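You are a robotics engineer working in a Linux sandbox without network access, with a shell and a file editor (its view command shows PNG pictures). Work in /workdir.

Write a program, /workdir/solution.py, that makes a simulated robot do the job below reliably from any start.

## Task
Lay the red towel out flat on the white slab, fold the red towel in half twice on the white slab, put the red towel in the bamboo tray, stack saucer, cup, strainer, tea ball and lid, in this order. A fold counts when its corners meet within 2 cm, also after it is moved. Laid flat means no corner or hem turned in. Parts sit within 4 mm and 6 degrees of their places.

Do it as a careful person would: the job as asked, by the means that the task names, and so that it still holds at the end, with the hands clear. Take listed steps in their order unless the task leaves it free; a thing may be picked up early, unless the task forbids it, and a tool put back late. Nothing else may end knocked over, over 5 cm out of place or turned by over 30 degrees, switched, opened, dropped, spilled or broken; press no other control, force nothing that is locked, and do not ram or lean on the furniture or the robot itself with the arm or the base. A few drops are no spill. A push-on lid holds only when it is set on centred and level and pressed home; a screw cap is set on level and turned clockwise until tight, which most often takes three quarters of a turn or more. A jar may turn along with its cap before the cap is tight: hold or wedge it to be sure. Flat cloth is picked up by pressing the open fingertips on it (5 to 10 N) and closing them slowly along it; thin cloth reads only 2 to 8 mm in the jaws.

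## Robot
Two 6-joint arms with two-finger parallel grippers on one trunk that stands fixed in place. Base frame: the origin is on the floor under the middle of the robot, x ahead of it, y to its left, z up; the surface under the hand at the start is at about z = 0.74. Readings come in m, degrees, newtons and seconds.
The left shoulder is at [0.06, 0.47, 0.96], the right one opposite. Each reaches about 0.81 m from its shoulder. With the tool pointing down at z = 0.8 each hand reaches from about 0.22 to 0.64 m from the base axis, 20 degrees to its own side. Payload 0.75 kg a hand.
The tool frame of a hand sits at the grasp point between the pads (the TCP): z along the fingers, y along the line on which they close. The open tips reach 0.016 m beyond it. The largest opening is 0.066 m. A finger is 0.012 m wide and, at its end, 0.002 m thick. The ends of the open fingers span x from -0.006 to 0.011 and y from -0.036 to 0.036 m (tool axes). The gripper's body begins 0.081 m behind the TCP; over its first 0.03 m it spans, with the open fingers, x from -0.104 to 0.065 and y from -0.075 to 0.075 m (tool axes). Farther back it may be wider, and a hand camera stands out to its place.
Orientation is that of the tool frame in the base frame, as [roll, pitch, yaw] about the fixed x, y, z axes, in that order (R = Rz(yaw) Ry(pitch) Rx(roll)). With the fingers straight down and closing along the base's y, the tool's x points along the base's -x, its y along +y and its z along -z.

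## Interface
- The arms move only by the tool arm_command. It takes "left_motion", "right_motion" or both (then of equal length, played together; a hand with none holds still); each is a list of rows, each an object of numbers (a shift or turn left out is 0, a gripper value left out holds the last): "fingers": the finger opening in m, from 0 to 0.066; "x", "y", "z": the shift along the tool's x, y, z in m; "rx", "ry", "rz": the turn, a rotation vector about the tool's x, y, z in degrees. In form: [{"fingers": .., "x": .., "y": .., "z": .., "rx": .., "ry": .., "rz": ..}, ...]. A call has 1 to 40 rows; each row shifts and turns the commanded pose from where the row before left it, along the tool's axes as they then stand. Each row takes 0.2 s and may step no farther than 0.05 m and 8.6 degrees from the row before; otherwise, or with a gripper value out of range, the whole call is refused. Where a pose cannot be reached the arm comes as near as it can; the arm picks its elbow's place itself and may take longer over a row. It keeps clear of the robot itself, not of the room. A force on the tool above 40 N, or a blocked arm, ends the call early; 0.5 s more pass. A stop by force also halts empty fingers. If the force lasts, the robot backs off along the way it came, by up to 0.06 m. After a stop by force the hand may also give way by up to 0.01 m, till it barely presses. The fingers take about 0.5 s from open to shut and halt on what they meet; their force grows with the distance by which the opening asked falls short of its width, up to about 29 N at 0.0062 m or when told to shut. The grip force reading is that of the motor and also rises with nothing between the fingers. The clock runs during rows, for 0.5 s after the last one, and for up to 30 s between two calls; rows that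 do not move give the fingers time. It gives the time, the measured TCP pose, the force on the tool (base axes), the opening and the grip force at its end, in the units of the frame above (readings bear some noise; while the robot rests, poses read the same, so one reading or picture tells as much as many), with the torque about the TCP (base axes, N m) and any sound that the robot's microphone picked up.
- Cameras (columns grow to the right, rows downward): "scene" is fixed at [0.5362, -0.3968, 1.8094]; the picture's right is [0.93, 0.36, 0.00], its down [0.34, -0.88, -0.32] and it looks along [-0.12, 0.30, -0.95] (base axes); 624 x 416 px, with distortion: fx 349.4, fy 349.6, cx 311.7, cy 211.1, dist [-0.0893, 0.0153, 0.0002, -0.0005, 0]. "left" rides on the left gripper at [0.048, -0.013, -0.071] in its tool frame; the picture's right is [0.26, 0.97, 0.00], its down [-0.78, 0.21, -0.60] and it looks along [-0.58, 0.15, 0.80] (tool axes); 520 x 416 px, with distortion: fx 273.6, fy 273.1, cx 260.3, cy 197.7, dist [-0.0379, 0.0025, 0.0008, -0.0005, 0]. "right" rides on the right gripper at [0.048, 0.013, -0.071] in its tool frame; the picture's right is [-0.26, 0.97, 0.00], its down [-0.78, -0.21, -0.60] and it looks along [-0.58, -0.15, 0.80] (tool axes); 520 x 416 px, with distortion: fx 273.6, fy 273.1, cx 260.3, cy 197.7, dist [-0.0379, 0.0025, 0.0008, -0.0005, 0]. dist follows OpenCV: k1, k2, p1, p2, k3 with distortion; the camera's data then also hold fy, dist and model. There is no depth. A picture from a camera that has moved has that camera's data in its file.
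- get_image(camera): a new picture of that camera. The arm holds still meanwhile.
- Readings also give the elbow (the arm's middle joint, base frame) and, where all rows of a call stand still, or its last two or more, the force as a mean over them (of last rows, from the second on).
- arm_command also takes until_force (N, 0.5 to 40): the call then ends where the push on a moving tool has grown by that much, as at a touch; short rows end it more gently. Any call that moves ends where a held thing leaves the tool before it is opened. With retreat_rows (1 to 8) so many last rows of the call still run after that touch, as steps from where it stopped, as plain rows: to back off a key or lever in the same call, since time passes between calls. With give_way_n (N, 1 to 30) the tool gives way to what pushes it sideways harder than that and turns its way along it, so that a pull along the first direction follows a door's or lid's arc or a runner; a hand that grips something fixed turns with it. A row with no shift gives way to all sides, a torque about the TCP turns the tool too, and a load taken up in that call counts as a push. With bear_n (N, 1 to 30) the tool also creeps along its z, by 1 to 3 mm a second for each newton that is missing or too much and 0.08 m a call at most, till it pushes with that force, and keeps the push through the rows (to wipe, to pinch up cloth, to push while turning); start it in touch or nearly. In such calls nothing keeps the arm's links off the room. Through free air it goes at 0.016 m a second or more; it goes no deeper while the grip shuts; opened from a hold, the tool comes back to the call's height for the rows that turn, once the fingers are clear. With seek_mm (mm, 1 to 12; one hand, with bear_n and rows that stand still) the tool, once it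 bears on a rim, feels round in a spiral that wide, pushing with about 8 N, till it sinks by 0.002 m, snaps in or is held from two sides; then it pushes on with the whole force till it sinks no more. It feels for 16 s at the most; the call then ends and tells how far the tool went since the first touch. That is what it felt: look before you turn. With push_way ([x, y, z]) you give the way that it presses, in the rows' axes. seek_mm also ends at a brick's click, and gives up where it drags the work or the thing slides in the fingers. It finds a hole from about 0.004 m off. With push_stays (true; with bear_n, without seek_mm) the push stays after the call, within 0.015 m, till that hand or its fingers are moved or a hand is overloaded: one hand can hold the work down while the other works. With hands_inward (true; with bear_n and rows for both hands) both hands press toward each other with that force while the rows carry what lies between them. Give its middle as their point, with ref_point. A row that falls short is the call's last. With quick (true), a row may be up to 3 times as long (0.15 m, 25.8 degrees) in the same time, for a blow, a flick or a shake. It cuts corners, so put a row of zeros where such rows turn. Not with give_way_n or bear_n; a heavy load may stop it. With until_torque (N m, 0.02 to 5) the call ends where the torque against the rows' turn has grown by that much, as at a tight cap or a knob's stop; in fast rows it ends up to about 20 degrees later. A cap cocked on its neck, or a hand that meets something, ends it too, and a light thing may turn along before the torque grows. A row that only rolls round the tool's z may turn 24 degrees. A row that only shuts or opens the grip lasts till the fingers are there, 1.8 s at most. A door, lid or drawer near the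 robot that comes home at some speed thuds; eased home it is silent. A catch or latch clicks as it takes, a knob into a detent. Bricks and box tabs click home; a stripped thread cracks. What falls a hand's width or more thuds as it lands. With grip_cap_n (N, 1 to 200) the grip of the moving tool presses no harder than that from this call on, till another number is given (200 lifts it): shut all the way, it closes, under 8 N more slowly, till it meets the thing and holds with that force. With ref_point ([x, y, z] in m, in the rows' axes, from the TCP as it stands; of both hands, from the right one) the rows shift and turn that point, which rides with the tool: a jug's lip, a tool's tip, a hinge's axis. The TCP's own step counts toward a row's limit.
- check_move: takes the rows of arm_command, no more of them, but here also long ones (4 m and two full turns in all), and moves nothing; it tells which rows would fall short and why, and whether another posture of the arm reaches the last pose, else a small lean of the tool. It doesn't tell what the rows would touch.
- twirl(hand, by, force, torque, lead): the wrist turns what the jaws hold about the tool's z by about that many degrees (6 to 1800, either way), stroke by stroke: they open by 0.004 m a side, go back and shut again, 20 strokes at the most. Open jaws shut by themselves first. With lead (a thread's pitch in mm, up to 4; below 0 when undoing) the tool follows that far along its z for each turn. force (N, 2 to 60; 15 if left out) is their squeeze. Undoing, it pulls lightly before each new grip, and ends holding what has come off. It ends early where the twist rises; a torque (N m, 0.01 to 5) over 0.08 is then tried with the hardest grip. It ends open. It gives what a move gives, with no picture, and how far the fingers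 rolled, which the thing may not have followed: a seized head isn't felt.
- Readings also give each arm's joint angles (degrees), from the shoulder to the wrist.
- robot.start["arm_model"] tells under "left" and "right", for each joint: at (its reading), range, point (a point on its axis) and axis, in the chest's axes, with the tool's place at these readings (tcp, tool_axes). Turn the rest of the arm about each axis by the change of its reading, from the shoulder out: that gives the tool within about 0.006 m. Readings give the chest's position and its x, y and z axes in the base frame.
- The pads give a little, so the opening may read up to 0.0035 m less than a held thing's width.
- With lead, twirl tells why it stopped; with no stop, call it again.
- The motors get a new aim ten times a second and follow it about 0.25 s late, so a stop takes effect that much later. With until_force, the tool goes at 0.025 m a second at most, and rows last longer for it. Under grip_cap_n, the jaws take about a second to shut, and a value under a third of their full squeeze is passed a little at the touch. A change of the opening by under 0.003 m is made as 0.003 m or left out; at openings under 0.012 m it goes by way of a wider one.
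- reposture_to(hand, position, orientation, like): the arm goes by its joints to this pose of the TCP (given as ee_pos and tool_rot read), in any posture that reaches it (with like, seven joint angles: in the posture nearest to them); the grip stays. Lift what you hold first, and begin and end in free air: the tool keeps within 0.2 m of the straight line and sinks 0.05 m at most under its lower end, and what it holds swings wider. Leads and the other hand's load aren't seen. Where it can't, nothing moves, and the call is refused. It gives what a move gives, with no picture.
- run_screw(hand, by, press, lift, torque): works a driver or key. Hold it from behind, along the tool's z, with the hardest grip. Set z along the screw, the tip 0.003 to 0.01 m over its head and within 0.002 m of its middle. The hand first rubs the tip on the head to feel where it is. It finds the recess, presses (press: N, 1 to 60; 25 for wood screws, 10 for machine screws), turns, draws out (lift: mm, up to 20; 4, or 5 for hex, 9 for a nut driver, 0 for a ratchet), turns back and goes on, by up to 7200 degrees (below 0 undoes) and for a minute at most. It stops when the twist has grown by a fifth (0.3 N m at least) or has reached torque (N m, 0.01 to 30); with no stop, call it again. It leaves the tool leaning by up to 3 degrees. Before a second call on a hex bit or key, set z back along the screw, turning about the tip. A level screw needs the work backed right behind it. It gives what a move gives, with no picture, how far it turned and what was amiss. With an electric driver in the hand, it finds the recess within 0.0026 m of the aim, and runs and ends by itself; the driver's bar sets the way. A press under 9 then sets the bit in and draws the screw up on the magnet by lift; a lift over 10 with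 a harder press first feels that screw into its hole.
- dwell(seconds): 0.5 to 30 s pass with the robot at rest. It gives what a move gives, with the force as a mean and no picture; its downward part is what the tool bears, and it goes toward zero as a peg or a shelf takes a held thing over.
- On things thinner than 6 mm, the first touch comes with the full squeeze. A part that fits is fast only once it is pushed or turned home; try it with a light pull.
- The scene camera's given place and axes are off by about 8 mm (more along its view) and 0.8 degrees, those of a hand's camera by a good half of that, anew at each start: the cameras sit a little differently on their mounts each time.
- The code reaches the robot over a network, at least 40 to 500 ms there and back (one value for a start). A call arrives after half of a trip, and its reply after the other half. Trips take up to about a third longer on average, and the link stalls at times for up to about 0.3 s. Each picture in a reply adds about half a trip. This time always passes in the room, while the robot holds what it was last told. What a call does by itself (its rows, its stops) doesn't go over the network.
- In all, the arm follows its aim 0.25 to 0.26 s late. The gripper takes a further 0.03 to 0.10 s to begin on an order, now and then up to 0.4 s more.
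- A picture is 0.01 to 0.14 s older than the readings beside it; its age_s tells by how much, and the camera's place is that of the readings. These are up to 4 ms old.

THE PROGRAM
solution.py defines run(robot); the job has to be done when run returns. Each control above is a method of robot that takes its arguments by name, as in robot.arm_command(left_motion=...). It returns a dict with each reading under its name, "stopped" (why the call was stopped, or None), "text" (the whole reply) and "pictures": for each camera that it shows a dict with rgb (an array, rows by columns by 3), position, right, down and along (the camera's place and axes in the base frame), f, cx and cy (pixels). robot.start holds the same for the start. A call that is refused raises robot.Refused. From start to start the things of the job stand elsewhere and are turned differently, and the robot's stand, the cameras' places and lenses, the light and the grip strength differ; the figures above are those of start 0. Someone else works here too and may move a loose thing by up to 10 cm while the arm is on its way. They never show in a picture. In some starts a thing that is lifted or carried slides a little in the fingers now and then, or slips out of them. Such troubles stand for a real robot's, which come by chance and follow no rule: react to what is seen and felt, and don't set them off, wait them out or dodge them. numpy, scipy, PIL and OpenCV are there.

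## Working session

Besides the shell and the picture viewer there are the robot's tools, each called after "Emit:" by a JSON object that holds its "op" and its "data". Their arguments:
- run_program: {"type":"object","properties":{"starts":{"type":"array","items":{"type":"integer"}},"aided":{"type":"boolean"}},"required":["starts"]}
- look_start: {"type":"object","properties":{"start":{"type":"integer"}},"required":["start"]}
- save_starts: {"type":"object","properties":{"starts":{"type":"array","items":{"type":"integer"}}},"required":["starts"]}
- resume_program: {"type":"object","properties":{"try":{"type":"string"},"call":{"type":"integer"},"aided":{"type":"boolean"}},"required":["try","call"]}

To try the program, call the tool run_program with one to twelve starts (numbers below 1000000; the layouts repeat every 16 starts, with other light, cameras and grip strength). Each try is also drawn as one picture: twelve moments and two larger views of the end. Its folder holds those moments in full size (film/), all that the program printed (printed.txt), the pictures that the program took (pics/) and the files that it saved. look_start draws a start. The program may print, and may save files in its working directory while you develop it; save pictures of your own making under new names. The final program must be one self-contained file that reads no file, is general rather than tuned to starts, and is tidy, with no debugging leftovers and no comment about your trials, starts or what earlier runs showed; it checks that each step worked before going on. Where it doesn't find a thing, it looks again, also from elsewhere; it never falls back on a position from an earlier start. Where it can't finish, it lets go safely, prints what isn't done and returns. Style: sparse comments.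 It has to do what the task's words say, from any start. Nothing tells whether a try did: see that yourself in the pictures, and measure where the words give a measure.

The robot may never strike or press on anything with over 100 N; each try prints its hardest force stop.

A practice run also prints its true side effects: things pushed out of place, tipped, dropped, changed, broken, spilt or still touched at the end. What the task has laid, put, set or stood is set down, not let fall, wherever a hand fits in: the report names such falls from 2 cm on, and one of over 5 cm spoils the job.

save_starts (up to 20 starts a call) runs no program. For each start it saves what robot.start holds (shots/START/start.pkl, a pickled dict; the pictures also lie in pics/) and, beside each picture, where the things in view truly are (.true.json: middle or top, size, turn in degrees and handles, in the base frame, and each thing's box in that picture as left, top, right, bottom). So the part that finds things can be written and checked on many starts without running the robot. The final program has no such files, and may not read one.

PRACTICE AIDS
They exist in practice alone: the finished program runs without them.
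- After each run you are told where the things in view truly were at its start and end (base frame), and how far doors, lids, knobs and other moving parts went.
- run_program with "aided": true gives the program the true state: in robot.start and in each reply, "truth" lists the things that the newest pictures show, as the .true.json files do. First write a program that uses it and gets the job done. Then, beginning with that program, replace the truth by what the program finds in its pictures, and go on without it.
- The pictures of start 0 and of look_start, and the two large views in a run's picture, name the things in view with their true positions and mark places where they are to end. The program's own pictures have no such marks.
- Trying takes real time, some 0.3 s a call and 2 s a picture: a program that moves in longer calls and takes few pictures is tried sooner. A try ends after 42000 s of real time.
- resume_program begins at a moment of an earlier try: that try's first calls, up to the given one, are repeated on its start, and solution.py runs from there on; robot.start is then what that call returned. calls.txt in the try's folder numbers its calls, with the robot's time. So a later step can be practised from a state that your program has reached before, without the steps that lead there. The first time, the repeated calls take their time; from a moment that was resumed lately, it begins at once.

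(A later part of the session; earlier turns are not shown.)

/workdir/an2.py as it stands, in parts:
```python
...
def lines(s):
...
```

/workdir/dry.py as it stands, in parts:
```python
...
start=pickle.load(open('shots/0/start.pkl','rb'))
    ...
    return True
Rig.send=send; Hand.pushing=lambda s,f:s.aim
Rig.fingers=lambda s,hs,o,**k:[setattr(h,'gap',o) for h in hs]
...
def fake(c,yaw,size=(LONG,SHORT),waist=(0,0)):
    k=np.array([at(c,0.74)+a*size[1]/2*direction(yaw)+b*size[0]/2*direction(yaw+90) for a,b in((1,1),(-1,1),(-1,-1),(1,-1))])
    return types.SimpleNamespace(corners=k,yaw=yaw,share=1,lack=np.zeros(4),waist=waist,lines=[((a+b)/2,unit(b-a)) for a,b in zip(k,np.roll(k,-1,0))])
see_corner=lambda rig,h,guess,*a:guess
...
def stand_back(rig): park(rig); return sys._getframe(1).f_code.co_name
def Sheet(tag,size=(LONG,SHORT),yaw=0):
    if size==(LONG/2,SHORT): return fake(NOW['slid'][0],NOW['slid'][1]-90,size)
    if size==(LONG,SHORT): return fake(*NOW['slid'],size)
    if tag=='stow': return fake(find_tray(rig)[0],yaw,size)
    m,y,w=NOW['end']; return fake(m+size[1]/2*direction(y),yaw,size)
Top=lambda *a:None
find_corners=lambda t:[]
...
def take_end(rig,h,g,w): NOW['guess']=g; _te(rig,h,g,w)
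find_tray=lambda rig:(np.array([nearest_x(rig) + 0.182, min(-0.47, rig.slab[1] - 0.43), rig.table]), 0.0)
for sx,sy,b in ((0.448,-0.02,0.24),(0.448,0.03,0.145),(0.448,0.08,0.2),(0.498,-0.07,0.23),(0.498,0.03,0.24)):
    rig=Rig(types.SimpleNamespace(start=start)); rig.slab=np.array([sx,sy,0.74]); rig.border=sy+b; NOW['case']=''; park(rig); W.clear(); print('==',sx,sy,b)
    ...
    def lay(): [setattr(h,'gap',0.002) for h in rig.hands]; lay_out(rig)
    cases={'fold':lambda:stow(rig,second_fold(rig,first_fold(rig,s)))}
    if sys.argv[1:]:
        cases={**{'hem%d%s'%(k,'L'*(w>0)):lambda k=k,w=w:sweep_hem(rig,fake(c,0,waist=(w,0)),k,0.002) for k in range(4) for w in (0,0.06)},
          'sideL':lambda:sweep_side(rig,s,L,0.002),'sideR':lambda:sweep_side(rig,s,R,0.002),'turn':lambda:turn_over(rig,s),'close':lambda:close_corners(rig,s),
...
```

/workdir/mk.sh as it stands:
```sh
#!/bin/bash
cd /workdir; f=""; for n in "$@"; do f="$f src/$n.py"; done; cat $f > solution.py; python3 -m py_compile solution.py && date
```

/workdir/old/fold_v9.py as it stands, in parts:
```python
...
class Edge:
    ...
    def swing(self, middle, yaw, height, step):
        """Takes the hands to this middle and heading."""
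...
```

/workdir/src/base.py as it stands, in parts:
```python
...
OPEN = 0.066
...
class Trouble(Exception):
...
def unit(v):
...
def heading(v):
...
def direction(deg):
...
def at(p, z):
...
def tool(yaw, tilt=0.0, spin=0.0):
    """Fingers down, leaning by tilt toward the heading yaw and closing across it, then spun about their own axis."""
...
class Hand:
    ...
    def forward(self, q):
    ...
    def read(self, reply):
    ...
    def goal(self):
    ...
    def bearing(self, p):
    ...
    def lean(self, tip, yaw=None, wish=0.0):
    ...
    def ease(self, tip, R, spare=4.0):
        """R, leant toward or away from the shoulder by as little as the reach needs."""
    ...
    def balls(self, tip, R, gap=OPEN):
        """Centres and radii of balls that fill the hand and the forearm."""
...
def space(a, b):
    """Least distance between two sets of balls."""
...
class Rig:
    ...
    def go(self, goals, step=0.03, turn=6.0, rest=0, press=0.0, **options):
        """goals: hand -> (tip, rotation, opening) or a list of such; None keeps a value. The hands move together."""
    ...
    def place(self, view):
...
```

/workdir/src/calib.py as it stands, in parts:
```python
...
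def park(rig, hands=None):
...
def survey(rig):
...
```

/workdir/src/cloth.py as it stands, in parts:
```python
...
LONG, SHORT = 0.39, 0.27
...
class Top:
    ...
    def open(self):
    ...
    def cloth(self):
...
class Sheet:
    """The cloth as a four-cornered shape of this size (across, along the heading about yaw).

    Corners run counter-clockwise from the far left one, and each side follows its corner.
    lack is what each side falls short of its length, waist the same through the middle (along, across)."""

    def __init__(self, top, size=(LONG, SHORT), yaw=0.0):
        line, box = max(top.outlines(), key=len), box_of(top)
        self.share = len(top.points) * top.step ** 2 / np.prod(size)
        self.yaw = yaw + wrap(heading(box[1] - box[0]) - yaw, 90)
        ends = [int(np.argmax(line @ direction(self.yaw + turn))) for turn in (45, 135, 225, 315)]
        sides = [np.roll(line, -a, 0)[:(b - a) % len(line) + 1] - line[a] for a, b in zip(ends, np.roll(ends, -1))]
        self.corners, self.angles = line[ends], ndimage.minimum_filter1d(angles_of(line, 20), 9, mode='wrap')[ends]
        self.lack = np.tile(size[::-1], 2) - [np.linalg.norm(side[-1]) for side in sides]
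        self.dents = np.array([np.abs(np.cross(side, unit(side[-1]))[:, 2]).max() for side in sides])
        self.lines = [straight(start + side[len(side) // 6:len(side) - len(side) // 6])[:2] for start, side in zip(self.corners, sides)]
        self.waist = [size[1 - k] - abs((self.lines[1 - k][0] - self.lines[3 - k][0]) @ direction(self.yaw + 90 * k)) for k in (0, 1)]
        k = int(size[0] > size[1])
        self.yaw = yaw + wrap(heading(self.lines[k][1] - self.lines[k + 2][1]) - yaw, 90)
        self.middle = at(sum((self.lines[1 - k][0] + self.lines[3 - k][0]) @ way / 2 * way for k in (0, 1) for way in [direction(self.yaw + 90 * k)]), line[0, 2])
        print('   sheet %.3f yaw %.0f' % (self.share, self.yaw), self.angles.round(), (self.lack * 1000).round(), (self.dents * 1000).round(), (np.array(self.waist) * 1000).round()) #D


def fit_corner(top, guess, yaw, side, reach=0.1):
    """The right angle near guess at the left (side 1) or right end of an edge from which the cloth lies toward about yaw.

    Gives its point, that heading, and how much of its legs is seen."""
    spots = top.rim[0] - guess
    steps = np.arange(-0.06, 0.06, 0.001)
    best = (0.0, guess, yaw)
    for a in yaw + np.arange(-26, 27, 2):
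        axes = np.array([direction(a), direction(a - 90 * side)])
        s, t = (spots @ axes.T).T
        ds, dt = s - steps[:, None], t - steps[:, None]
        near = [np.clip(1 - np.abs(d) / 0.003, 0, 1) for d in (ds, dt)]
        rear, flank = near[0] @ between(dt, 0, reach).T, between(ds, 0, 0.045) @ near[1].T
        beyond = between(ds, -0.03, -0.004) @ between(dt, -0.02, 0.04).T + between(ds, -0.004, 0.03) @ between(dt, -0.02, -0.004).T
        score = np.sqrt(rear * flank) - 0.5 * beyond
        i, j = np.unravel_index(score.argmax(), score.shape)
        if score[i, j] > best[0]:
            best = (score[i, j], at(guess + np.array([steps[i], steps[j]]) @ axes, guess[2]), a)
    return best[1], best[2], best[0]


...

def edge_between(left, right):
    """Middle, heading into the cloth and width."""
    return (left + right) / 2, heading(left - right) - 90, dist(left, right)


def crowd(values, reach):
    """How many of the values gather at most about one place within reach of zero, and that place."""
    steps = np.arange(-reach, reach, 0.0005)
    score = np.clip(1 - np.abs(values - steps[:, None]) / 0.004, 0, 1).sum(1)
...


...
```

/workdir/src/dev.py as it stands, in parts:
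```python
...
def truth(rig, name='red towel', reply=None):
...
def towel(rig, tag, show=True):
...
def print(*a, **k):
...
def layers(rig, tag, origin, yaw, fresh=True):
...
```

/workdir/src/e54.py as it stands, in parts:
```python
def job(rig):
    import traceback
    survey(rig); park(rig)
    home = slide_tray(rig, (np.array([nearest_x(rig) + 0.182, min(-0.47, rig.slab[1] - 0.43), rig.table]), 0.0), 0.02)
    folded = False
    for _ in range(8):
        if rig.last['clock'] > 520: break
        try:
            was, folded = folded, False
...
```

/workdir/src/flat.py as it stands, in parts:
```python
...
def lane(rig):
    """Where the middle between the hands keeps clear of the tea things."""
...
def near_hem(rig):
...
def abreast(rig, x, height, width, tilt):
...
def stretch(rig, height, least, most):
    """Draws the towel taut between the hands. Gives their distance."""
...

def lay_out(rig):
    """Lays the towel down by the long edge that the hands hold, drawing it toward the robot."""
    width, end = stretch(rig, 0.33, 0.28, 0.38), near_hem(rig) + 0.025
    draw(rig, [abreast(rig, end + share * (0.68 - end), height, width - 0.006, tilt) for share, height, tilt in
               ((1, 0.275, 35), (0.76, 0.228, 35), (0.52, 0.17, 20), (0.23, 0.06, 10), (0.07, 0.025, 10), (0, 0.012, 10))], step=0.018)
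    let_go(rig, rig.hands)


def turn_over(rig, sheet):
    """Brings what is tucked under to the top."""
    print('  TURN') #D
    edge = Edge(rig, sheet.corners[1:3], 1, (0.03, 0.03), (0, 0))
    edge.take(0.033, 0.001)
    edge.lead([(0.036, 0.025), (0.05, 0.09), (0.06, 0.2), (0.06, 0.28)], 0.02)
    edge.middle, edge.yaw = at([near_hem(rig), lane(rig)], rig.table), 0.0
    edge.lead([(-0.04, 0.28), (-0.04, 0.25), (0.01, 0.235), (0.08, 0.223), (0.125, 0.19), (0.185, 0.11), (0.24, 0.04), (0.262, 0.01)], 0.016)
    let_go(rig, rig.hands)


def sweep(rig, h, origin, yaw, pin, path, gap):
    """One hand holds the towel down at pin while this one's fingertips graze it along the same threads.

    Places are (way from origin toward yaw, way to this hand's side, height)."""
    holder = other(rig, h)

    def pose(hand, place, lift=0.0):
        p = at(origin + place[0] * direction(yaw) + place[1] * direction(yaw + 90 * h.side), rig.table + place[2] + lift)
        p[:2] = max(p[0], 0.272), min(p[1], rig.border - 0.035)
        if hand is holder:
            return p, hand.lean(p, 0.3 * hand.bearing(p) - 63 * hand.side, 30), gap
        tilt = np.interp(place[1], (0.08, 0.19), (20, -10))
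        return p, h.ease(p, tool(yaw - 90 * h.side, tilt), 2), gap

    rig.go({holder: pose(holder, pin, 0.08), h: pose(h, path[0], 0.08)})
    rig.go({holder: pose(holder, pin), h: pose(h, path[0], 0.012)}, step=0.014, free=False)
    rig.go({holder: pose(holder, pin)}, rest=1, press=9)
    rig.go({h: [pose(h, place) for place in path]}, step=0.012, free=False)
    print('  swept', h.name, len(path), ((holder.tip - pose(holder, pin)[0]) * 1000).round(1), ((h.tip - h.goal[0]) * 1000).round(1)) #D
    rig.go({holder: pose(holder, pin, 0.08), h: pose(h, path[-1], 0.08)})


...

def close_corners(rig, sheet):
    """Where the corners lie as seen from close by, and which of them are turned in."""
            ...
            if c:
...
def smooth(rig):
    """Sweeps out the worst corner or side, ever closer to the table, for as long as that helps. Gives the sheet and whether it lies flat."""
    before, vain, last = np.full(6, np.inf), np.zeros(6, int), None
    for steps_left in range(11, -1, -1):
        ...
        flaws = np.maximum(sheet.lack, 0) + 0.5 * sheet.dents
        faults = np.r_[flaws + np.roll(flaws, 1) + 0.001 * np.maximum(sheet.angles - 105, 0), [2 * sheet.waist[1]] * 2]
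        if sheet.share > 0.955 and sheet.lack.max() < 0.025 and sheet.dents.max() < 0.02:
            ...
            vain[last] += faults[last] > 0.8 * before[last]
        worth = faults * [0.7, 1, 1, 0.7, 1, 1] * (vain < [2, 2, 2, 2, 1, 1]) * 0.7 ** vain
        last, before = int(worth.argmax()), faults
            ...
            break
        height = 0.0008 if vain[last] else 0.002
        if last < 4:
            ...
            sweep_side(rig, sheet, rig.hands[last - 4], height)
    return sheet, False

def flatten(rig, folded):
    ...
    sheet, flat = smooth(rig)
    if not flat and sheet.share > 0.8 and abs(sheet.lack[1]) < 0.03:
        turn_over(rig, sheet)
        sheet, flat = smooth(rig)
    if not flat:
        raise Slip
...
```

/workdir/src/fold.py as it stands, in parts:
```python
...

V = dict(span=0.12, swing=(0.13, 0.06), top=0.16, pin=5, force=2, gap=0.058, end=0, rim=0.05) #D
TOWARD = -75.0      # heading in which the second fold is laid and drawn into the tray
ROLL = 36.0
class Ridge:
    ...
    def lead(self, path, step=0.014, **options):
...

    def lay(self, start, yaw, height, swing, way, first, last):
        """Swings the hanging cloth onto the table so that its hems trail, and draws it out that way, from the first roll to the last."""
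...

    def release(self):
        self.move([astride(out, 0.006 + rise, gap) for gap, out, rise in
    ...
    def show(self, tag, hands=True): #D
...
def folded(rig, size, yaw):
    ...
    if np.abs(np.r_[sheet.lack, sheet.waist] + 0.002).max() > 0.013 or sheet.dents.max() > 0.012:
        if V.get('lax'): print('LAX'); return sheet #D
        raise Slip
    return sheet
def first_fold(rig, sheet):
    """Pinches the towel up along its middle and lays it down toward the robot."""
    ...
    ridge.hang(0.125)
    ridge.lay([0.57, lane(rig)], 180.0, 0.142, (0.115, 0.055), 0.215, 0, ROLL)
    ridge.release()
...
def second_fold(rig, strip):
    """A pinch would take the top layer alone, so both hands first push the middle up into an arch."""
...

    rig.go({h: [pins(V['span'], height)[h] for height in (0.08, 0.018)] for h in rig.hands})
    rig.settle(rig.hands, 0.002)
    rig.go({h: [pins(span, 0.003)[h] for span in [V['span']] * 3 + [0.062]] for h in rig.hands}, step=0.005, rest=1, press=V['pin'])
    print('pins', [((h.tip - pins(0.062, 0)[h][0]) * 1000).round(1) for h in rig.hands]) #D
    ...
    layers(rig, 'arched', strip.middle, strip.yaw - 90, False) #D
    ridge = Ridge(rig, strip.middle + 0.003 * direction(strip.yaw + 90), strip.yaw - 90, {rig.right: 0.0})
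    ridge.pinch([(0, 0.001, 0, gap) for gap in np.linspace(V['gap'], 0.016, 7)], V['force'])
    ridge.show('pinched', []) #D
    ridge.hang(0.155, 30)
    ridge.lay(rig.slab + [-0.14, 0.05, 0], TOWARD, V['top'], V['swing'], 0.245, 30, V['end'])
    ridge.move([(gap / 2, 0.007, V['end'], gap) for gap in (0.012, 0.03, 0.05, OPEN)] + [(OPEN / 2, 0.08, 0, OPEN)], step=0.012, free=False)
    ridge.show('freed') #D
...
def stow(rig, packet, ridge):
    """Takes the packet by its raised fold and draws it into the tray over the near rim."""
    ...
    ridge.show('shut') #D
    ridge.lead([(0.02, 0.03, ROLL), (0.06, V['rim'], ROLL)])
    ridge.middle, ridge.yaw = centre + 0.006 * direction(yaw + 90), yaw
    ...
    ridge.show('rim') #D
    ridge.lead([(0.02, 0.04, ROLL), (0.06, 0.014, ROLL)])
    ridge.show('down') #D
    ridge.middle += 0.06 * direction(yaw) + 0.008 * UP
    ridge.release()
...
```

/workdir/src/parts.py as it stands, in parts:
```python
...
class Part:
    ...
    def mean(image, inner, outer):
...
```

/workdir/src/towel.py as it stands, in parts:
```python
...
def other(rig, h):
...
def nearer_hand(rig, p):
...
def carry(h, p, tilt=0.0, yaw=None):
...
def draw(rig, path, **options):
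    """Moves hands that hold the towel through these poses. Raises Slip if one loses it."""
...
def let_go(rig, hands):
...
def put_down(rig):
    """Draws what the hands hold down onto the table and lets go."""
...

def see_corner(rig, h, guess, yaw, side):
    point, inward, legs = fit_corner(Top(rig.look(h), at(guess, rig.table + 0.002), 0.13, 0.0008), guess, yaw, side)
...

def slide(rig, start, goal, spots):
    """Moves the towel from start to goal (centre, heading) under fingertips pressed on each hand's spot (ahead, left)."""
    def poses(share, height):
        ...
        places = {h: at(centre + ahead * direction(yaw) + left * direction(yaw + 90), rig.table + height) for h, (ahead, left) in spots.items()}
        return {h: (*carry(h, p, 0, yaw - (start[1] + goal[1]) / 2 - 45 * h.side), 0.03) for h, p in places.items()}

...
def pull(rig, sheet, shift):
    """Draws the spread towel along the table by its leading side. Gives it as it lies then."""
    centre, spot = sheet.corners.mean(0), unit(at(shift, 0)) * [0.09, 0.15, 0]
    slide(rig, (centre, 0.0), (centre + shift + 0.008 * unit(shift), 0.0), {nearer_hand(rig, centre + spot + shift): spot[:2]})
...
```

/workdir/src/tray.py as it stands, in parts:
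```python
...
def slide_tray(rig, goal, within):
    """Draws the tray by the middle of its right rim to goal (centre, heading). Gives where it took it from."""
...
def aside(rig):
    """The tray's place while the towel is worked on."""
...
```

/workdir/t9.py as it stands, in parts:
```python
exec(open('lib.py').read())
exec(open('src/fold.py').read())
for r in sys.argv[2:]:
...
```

```bash
cd /workdir && cp src/flat.py old/flat_v5.py && cp src/cloth.py old/cloth_v5.py && python3 - <<'E'
def cut(s,a,b,new=''):
    i=s.index(a); j=s.index(b,i) if b else len(s); return s[:i]+new+s[j:]
def rep(s,a,b):
    assert a in s,a; return s.replace(a,b)
s=open('src/flat.py').read()
s=cut(s,"def lay_out(","def close_corners(",'''def lay_out(rig):
    """Swings the towel down by the long edge that the hands hold, and draws it toward the robot."""
    width, end = stretch(rig, 0.33, 0.28, 0.38), near_hem(rig) + 0.025
    draw(rig, [abreast(rig, 0.68, height, width - 0.012, 35) for height in (0.31, 0.292)], rest=4)
    draw(rig, [abreast(rig, x, height, width - 0.012, tilt) for x, height, tilt in ((0.565, 0.25, 30), (0.455, 0.18, 20), (0.405, 0.13, 15))], step=0.15, turn=20, quick=True)
    draw(rig, [abreast(rig, end + share * (0.405 - end), height, width - 0.006, 10) for share, height in ((0.5, 0.06), (0.2, 0.025), (0, 0.012))], step=0.018)
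    let_go(rig, rig.hands)


def sweep(rig, h, origin, yaw, pin, path, gap):
    """One hand holds the towel down at pin while this one's fingertips graze it along the same threads.

    Places are (way from origin toward yaw, way to this hand's side, height)."""
    holder = other(rig, h)

    def pose(hand, place, lift=0.0):
        p = at(origin + place[0] * direction(yaw) + place[1] * direction(yaw + 90 * h.side), rig.table + place[2] + lift)
        p[:2] = max(p[0], 0.272), min(p[1], rig.border - 0.035)
        if path[0][0] != path[1][0]:
            return p, hand.ease(p, tool(yaw - 40 * hand.side * (hand is holder)), 2), gap
        if hand is holder:
            return p, hand.lean(p, 0.3 * hand.bearing(p) - 63 * hand.side, 30), gap
        return p, h.ease(p, tool(yaw - 90 * h.side, np.interp(place[1], (0.04, 0.19), (25, -10))), 2), gap

    rig.go({holder: pose(holder, pin, 0.08), h: pose(h, path[0], 0.08)})
    rig.go({holder: pose(holder, pin), h: pose(h, path[0], 0.012)}, step=0.014, free=False)
    rig.go({holder: pose(holder, pin)}, rest=1, press=9)
    rig.go({h: [pose(h, place) for place in path]}, step=0.012, free=False)
    print('  swept', h.name, len(path), ((holder.tip - pose(holder, pin)[0]) * 1000).round(1), ((h.tip - h.goal[0]) * 1000).round(1)) #D
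    rig.go({holder: pose(holder, pin, 0.08), h: pose(h, path[-1], 0.08)})


def sweep_out(rig, sheet, k, height):
    """Sweeps along the long hem over corner k, out over the left (4) or right side (5), or out over the near hem (6)."""
    print('  HEM', k) #D
    if k < 4:
        side = 3 if k in (0, 3) else 1
        (middle, way), inside, end = sheet.lines[side], 0.026 * (2 - side), LONG / 2 + max(sheet.lack[side], 0) / 2 + 0.01
        if side == 1:
            middle, way = sheet.lines[3][0] - sheet.depth * direction(heading(sheet.lines[3][1]) - 90), sheet.lines[3][1]
        sweep(rig, rig.hands[k // 2], middle, heading(way) - 90, (inside, -0.13, 0), [(inside, 0.02, height), (inside, end, height)], 0.036)
    elif k < 6:
        sweep(rig, rig.hands[k - 4], sheet.middle, sheet.yaw, (0, -0.12, 0), [(0, 0.06, height), (0, LONG / 2 + sheet.waist[1] / 2, height)], OPEN)
    else:
        (middle, way), start = sheet.lines[3], min(2 * (SHORT - sheet.depth) + 0.03, 0.1)
        sweep(rig, other(rig, nearer_hand(rig, middle)), middle, heading(way) - 90, (-0.035, -0.01, 0), [(start - SHORT, 0, height), (0.005 - SHORT, 0, height)], OPEN)


''')
s=rep(s,"np.full(6, np.inf), np.zeros(6, int)","np.full(7, np.inf), np.zeros(7, int)")
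s=rep(s,"[2 * sheet.waist[1]] * 2]","[2 * sheet.waist[1]] * 2, 8 * (SHORT - 0.006 - sheet.depth)]")
s=rep(s,"[0.7, 1, 1, 0.7, 1, 1] * (vain < [2, 2, 2, 2, 1, 1])","[0.7, 1, 1, 0.7, 1, 1, 1] * (vain < [2, 2, 2, 2, 1, 1, 2])")
s=cut(s,"        height = 0.0008 if","    return sheet, False","        sweep_out(rig, sheet, last, 0.0008 if vain[last] else 0.002)\n")
s=cut(s,"    if not flat and sheet.share","    if not flat:")
open('src/flat.py','w').write(s)
s=open('src/cloth.py').read()
s=cut(s,"def fit_corner(","def edge_between(")
s=cut(s,"\n\ndef crowd(",None)
s=rep(s,"        k = int(size[0] > size[1])\n","        far = line - self.lines[3][0]\n        self.depth = np.cross(self.lines[3][1], far)[np.abs(far @ self.lines[3][1]) < 0.03, 2].max(initial=0)\n        k = int(size[0] > size[1])\n")
s=rep(s,"waist the same through the middle (along, across).","waist the same between the sides (along, across); depth runs through the middle.")
s=rep(s,"(np.array(self.waist) * 1000).round()) #D","(np.array(self.waist) * 1000).round(), round(self.depth * 1000)) #D")
open('src/cloth.py','w').write(s)
s=open('src/towel.py').read()
s=cut(s,"def see_corner(","def slide(")
s=rep(s,"(*carry(h, p, 0, yaw - (start[1] + goal[1]) / 2 - 45 * h.side), 0.03)","(p, h.ease(p, tool(yaw - (start[1] + goal[1]) / 2 - 45 * h.side), 1), 0.03)")
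s=rep(s,"unit(at(shift, 0)) * [0.09, 0.15, 0]","unit(at(shift, 0)) * [0.07, 0.15, 0]")
open('src/towel.py','w').write(s)
s=open('src/fold.py').read()
s=cut(s,"    def lay(self","    def release(",'''    def lay(self, start, yaw, swing, way, first, last):
        """Swings the hanging cloth onto the table so that its hems trail, and draws it out that way, from the first roll to the last."""
        self.middle, self.yaw = at(start, self.rig.table), yaw
        self.lead([(0, swing[0][1] + rise, first) for rise in (0.01, 0)], rest=3)
        self.show('hang', []) #D
        self.lead([(*point, first) for point in swing[1:]], 0.15, turn=20, quick=True)
        self.show('touch', []) #D
        self.lead(np.linspace([*swing[-1], first], [way, 0.006, last], 4)[1:])
        self.show('down', []) #D
        self.middle += way * direction(yaw)

''')
s=rep(s,"180.0, 0.142, (0.115, 0.055), 0.215","180.0, [(0, 0.145), (0.115, 0.09), (0.16, 0.06)], 0.215")
s=rep(s,"TOWARD, V['top'], V['swing'], 0.245, 30, V['end'])","TOWARD, [(0, 0.185), (0.125, 0.125), (0.19, 0.07)], 0.245, 30, 0)")
s=rep(s,"0.007, V['end'], gap","0.007, 0, gap")
s=rep(s,"0.003 * direction(strip.yaw + 90)","0.006 * direction(strip.yaw + 90)")
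s=s.replace("[V['span']] * 3 + [0.062]","(0.12, 0.12, 0.12, 0.062)").replace("V['span']","0.12").replace("V['pin']","5").replace("V['gap']","0.058").replace("V['force']","2.0").replace("V['rim']","0.05")
s=cut(s,"V = dict","TOWARD =")
s=rep(s,"        if V.get('lax'): print('LAX'); return sheet #D\n","")
s=rep(s,"(0.06, 0.014, ROLL)","(0.068, 0.014, ROLL)"); s=rep(s,"+= 0.06 * direction(yaw)","+= 0.068 * direction(yaw)")
open('src/fold.py','w').write(s)
s=open('dry.py').read()
s=rep(s,"Hand.pushing=lambda s,f:s.aim","Hand.pushing=lambda s,q,f:q")
s=rep(s,"SimpleNamespace(corners=k,","SimpleNamespace(corners=k,middle=k.mean(0),depth=size[1]-waist[0],")
s=cut(s,"def Sheet(tag","Top=lambda",'''def Sheet(tag,size=(LONG,SHORT),yaw=0):
    if size==(LONG,SHORT): return fake(*NOW['slid'],size)
    return fake([0.402,lane(rig)],0,size)
def folded(rig,size,yaw): park(rig); return Sheet('',size,yaw)
''')
s=cut(s,"find_tray=lambda","for sx,","find_tray=lambda rig:(rig.go({rig.right: (*carry(rig.right, aside(rig)[0] + [-0.08, 0, 0.33], 0, 0), OPEN)}),aside(rig))[1]\n")
s=rep(s,"stow(rig,second_fold(","stow(rig,*second_fold(")
s=cut(s,"cases={**{'hem","'close'","cases={**{'hem%d%s'%(k,'L'*(w>0)):lambda k=k,w=w:sweep_out(rig,fake(c,0,waist=(w,0)),k,0.002) for k in range(7) for w in (0,0.04)},")
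s=rep(s,"(0.498,0.03,0.24))","(0.498,0.08,0.24))")
open('dry.py','w').write(s)
E
python3 dry.py; python3 dry.py 1
```

```text
== 0.448 -0.02 0.24
== 0.448 0.03 0.145
== 0.448 0.08 0.2
== 0.498 -0.07 0.23
  fold first_fold/lay self.lead(np.linspace([*swing[-1], first], [            apart 37 joint 0.1 stand 42 low 35 tilt 38
== 0.498 0.08 0.24
== 0.448 -0.02 0.24
  hem6L sweep_out/sweep rig.go({holder: pose(holder, pin, 0.08), h:           apart -16 joint 2.4 stand 37 low 92 tilt 7
  hem6L sweep_out/sweep rig.go({holder: pose(holder, pin), h: pose(h          apart -16 joint 2.3 stand 123 low 65 tilt 8
  hem6L sweep_out/sweep rig.go({holder: pose(holder, pin)}, rest=1,           apart -13 joint 2.3 stand 123 low 65 tilt 8
  hem6L sweep_out/sweep rig.go({h: [pose(h, place) for place in path          apart -13 joint 3.5 stand 31 low 65 tilt 4
== 0.448 0.03 0.145
  hem0 sweep_out/sweep rig.go({h: [pose(h, place) for place in path           apart 99 joint 2.2 stand 181 low 19 tilt 42
  hem0L sweep_out/sweep rig.go({h: [pose(h, place) for place in path          apart 99 joint 2.2 stand 181 low 19 tilt 42
  hem6L sweep_out/sweep rig.go({holder: pose(holder, pin, 0.08), h:           apart -11 joint 3.3 stand 37 low 98 tilt 10
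  hem6L sweep_out/sweep rig.go({holder: pose(holder, pin), h: pose(h          apart -10 joint 2.8 stand 117 low 70 tilt 12
  hem6L sweep_out/sweep rig.go({holder: pose(holder, pin)}, rest=1,           apart 0 joint 2.8 stand 117 low 70 tilt 2
  hem6L sweep_out/sweep rig.go({h: [pose(h, place) for place in path          apart -11 joint 2.4 stand 31 low 70 tilt 12
== 0.448 0.08 0.2
  hem6L sweep_out/sweep rig.go({holder: pose(holder, pin, 0.08), h:           apart -22 joint 3.9 stand 37 low 88 tilt 11
  hem6L sweep_out/sweep rig.go({holder: pose(holder, pin), h: pose(h          apart -23 joint 2.4 stand 126 low 61 tilt 12
  hem6L sweep_out/sweep rig.go({holder: pose(holder, pin)}, rest=1,           apart -22 joint 2.4 stand 126 low 61 tilt 12
  hem6L sweep_out/sweep rig.go({h: [pose(h, place) for place in path          apart -22 joint 4.3 stand 31 low 61 tilt 0
== 0.498 -0.07 0.23
hem0                                         ~~~~~~~~~^^^^^^^^^^^^^^^^^^^^^^^^^^^^^^^^^^^
  File "<string>", line 1039, in sweep_out
  File "<string>", line 1024, in sweep
  File "<string>", line 1021, in pose
  File "<string>", line 180, in ease
Trouble: the left hand does not reach [ 0.55 -0.07  0.75]

hem0L                                         ~~~~~~~~~^^^^^^^^^^^^^^^^^^^^^^^^^^^^^^^^^^^
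  File "<string>", line 1039, in sweep_out
  File "<string>", line 1024, in sweep
  File "<string>", line 1021, in pose
  File "<string>", line 180, in ease
Trouble: the left hand does not reach [ 0.55 -0.07  0.75]

  hem6L sweep_out/sweep rig.go({holder: pose(holder, pin, 0.08), h:           apart -6 joint 5.3 stand 58 low 94 tilt 18
  hem6L sweep_out/sweep rig.go({holder: pose(holder, pin), h: pose(h          apart -4 joint 3.7 stand 139 low 67 tilt 20
  hem6L sweep_out/sweep rig.go({holder: pose(holder, pin)}, rest=1,           apart 7 joint 3.7 stand 139 low 67 tilt 6
  hem6L sweep_out/sweep rig.go({h: [pose(h, place) for place in path          apart -3 joint 2.8 stand 54 low 64 tilt 20
== 0.498 0.08 0.24
  hem6 sweep_out/sweep rig.go({h: [pose(h, place) for place in path           apart 11 joint 10.7 stand 59 low 53 tilt 0
  hem6L sweep_out/sweep rig.go({holder: pose(holder, pin, 0.08), h:           apart -18 joint 4.2 stand 63 low 81 tilt 17
  hem6L sweep_out/sweep rig.go({holder: pose(holder, pin), h: pose(h          apart -18 joint 2.2 stand 152 low 53 tilt 18
  hem6L sweep_out/sweep rig.go({holder: pose(holder, pin)}, rest=1,           apart -16 joint 2.4 stand 152 low 53 tilt 18
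  hem6L sweep_out/sweep rig.go({h: [pose(h, place) for place in path          apart -13 joint 4.0 stand 59 low 53 tilt 4
```

```bash
cd /workdir && cat > ed.py <<'E'
class F:
    def __init__(s,n): s.n=n if '.' in n else f'/workdir/src/{n}.py'; s.s=open(s.n).read()
    def cut(s,a,b,new=''):
        i=s.s.index(a); j=s.s.index(b,i) if b else len(s.s); s.s=s.s[:i]+new+s.s[j:]; return s.w()
    def rep(s,a,b):
        assert a in s.s,a; s.s=s.s.replace(a,b); return s.w()
    def w(s): open(s.n,'w').write(s.s); return s
E
python3 - <<'E'
from ed import F
f=F('flat')
f.cut("        if path[0][0] != path[1][0]:","        if hand is holder:")
f.rep("        return p, h.ease(p, tool(yaw - 90 * h.side, np.interp(place[1], (0.04, 0.19), (25, -10))), 2), gap","""        along_hem = path[0][0] == path[1][0]
        R = tool(yaw - 90 * h.side, np.interp(place[1], (0.04, 0.19), (25, -10))) if along_hem else tool(yaw + 25 * h.side)
        return p, h.ease(p, R, 2), gap""")
f.rep("[(inside, 0.02, height), (inside, end","[(inside, 0.02 * side, height), (inside, end")
open('src/main.py','w').write('''

# ---------------------------------------------------------------- the job

def put_towel_away(rig):
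    """Lays the towel flat, folds and stows it, and starts over whenever a step has not come out well."""
    was_flat = False
    for _ in range(12):
        if rig.last['clock'] > LIMIT: break #D
        try:
            folded_before, was_flat = was_flat, False
            slide_tray(rig, aside(rig), 0.025)
            sheet = flatten(rig, folded_before)
            t = truth(rig, reply=rig.seen); print('FLAT', t and t['lies_open'], t and t['top_z'], rig.last['clock']) #D
            was_flat = True
            return stow(rig, *second_fold(rig, first_fold(rig, sheet)))
        except (Slip, Trouble):
            failed(rig) #D
            put_down(rig)
    raise Trouble('the towel did not come out neatly folded')
''')
open('src/dev.py','a').write('''
import traceback
LIMIT = 9e9
def failed(rig):
    print('FAILED', repr(sys.exc_info()[1]), [l.split(' in ')[-1] + l.split(',')[1][5:] for l in traceback.format_exc().split('\\n') if 'File' in l][1:], rig.last['clock'])
''')
open('src/e54.py','w').write('''
LIMIT = 560
def job(rig):
    survey(rig); park(rig)
    home = slide_tray(rig, aside(rig), 0.02)
    put_towel_away(rig)
    slide_tray(rig, home, 0.012); stand_back(rig)
    layers(rig, 'RESULT', home[0], home[1], False)
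''')
E
python3 dry.py 1; ./mk.sh base cam calib cloth dev towel flat tray fold main e54
```

```text
== 0.448 -0.02 0.24
  hem6L sweep_out/sweep rig.go({holder: pose(holder, pin, 0.08), h:           apart -1 joint 6.1 stand 46 low 63 tilt 30
  hem6L sweep_out/sweep rig.go({holder: pose(holder, pin), h: pose(h          apart -1 joint 2.1 stand 135 low 37 tilt 30
  hem6L sweep_out/sweep rig.go({holder: pose(holder, pin)}, rest=1,           apart 4 joint 14.3 stand 135 low 37 tilt 30
  hem6L sweep_out/sweep rig.go({h: [pose(h, place) for place in path          apart 0 joint 3.9 stand 41 low 37 tilt 4
== 0.448 0.03 0.145
  hem6L sweep_out/sweep rig.go({holder: pose(holder, pin, 0.08), h:           apart 6 joint 5.3 stand 46 low 63 tilt 30
  hem6L sweep_out/sweep rig.go({holder: pose(holder, pin), h: pose(h          apart 7 joint 4.7 stand 127 low 37 tilt 30
  hem6L sweep_out/sweep rig.go({h: [pose(h, place) for place in path          apart 8 joint 2.9 stand 41 low 37 tilt 12
== 0.448 0.08 0.2
  hem6L sweep_out/sweep rig.go({holder: pose(holder, pin, 0.08), h:           apart -2 joint 10.7 stand 46 low 63 tilt 30
  hem6L sweep_out/sweep rig.go({holder: pose(holder, pin), h: pose(h          apart -2 joint 5.9 stand 136 low 37 tilt 30
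  hem6L sweep_out/sweep rig.go({holder: pose(holder, pin)}, rest=1,           apart 2 joint 11.8 stand 136 low 37 tilt 30
  hem6L sweep_out/sweep rig.go({h: [pose(h, place) for place in path          apart -2 joint 4.7 stand 41 low 37 tilt 0
== 0.498 -0.07 0.23
== 0.498 0.08 0.24
  hem6L sweep_out/sweep rig.go({holder: pose(holder, pin, 0.08), h:           apart -1 joint 6.9 stand 72 low 63 tilt 30
  hem6L sweep_out/sweep rig.go({holder: pose(holder, pin), h: pose(h          apart -0 joint 2.7 stand 162 low 37 tilt 30
  hem6L sweep_out/sweep rig.go({holder: pose(holder, pin)}, rest=1,           apart 4 joint 6.9 stand 162 low 37 tilt 30
  hem6L sweep_out/sweep rig.go({h: [pose(h, place) for place in path          apart 0 joint 4.5 stand 69 low 37 tilt 4
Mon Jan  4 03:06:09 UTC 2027
```

```bash
cd /workdir && python3 - <<'E'
from ed import F
F('flat').rep("+ 0.03, 0.1)","+ 0.028, 0.09)").rep("(-0.035, -0.01, 0)","(-0.026, -0.012, 0)").rep("(0.005 - SHORT, 0, height)], OPEN)","(0.005 - SHORT, 0, height)], 0.06)").rep("63 * hand.side, 30), gap","63 * hand.side, 30), gap if pin[0] == 0 else 0.036")
f=F('base')
f.rep("""        for steps in zip(*tracks.values()):
            before = {h: h.order""","""        if min(self.spacing(dict(zip(tracks, steps))) for steps in zip(*tracks.values())) < min(self.spacing({}) - 0.004, 0):
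            raise Trouble('the hands would meet')
        for steps in zip(*tracks.values()):
            before = {h: h.order""")
f.rep("""    def send(self, tracks""","""    def spacing(self, steps):
        states = {h: steps.get(h, (h.q, None)) for h in self.hands}
        return space(*(h.balls(*h.forward(q + h.offset), opening or h.gap) for h, (q, opening) in states.items()))

    def send(self, tracks""")
E
python3 dry.py 1; ./mk.sh base cam calib cloth dev towel flat tray fold main e54; cat sum.py
```

```text
== 0.448 -0.02 0.24
== 0.448 0.03 0.145
== 0.448 0.08 0.2
== 0.498 -0.07 0.23
== 0.498 0.08 0.24
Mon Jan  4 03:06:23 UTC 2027
import sys,re,glob
r=sys.argv[1]; ds=[f'runs/{r}_start{s}' for s in sys.argv[2:]] or sorted(glob.glob(f'runs/{r}_start*'),key=lambda d:int(d.split('start')[1]))
for d in ds:
    o=[]
    for l in open(d+'/mine.txt'):
        l=l.rstrip(); m=lambda p:re.search(p,l)
        if x:=m(r'^   end \[.*T (c\d \d+)'): o.append('E'+x[1].replace(' ',':'))
        elif x:=m(r'hangs (\S+) (?:T )?(\S+)'): o.append('H%s/%s'%(x[1][2:4],x[2][2:4]))
        elif x:=m(r'taut (\S+)(.*)'): o.append('taut%s(%s)'%(x[1][2:],','.join(a+':'+b for a,b in re.findall(r'c(\d) (\d+)',x[2]))))
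        elif x:=m(r'pinch.*gap (\S+)'):
            if not 0.0007<float(x[1])<0.016: o.append('miss')
        elif x:=m(r'\[smooth #(\d+).*open (\S+)'): o.append('#%s=%.0f'%(x[1],float(x[2])*100))
        elif x:=m(r'HEM (\d) (\w)'): o.append('S'+x[1]+'L'*(x[2]=='T'))
        elif x:=m(r'^   corner (\d) (None|\(np.float64\([\d.]+|\([\d.]+)'):
            e=re.search(r'[\d.]+$',x[2]); 
            if not e or float(e[0])>7: o.append('k%s:%s'%(x[1],'%.0f'%float(e[0]) if e else '-'))
        elif x:=m(r'^(FOLD1|FOLD2|STOWED) t=(\d+) pairs (\d+) (\d+) cross (\d+) (\d+) all (\d+)'): o.append('%s(%s)'%(x[1],' '.join(x.groups()[2:4 if x[1]=='FOLD1' else 7])))
        elif m(r'^(FLAT|FAILED|TROUBLE|RESULT|TEA|CHECK)|TURN|SLIP|^!!'): o.append('<'+re.sub(r"np.float64|array|'|Slip\(\) ",'',l.strip())[:(8 if 'SLIP' in l else 90)]+'>')
    print('==',d.split('start')[1],' '.join(o))
```

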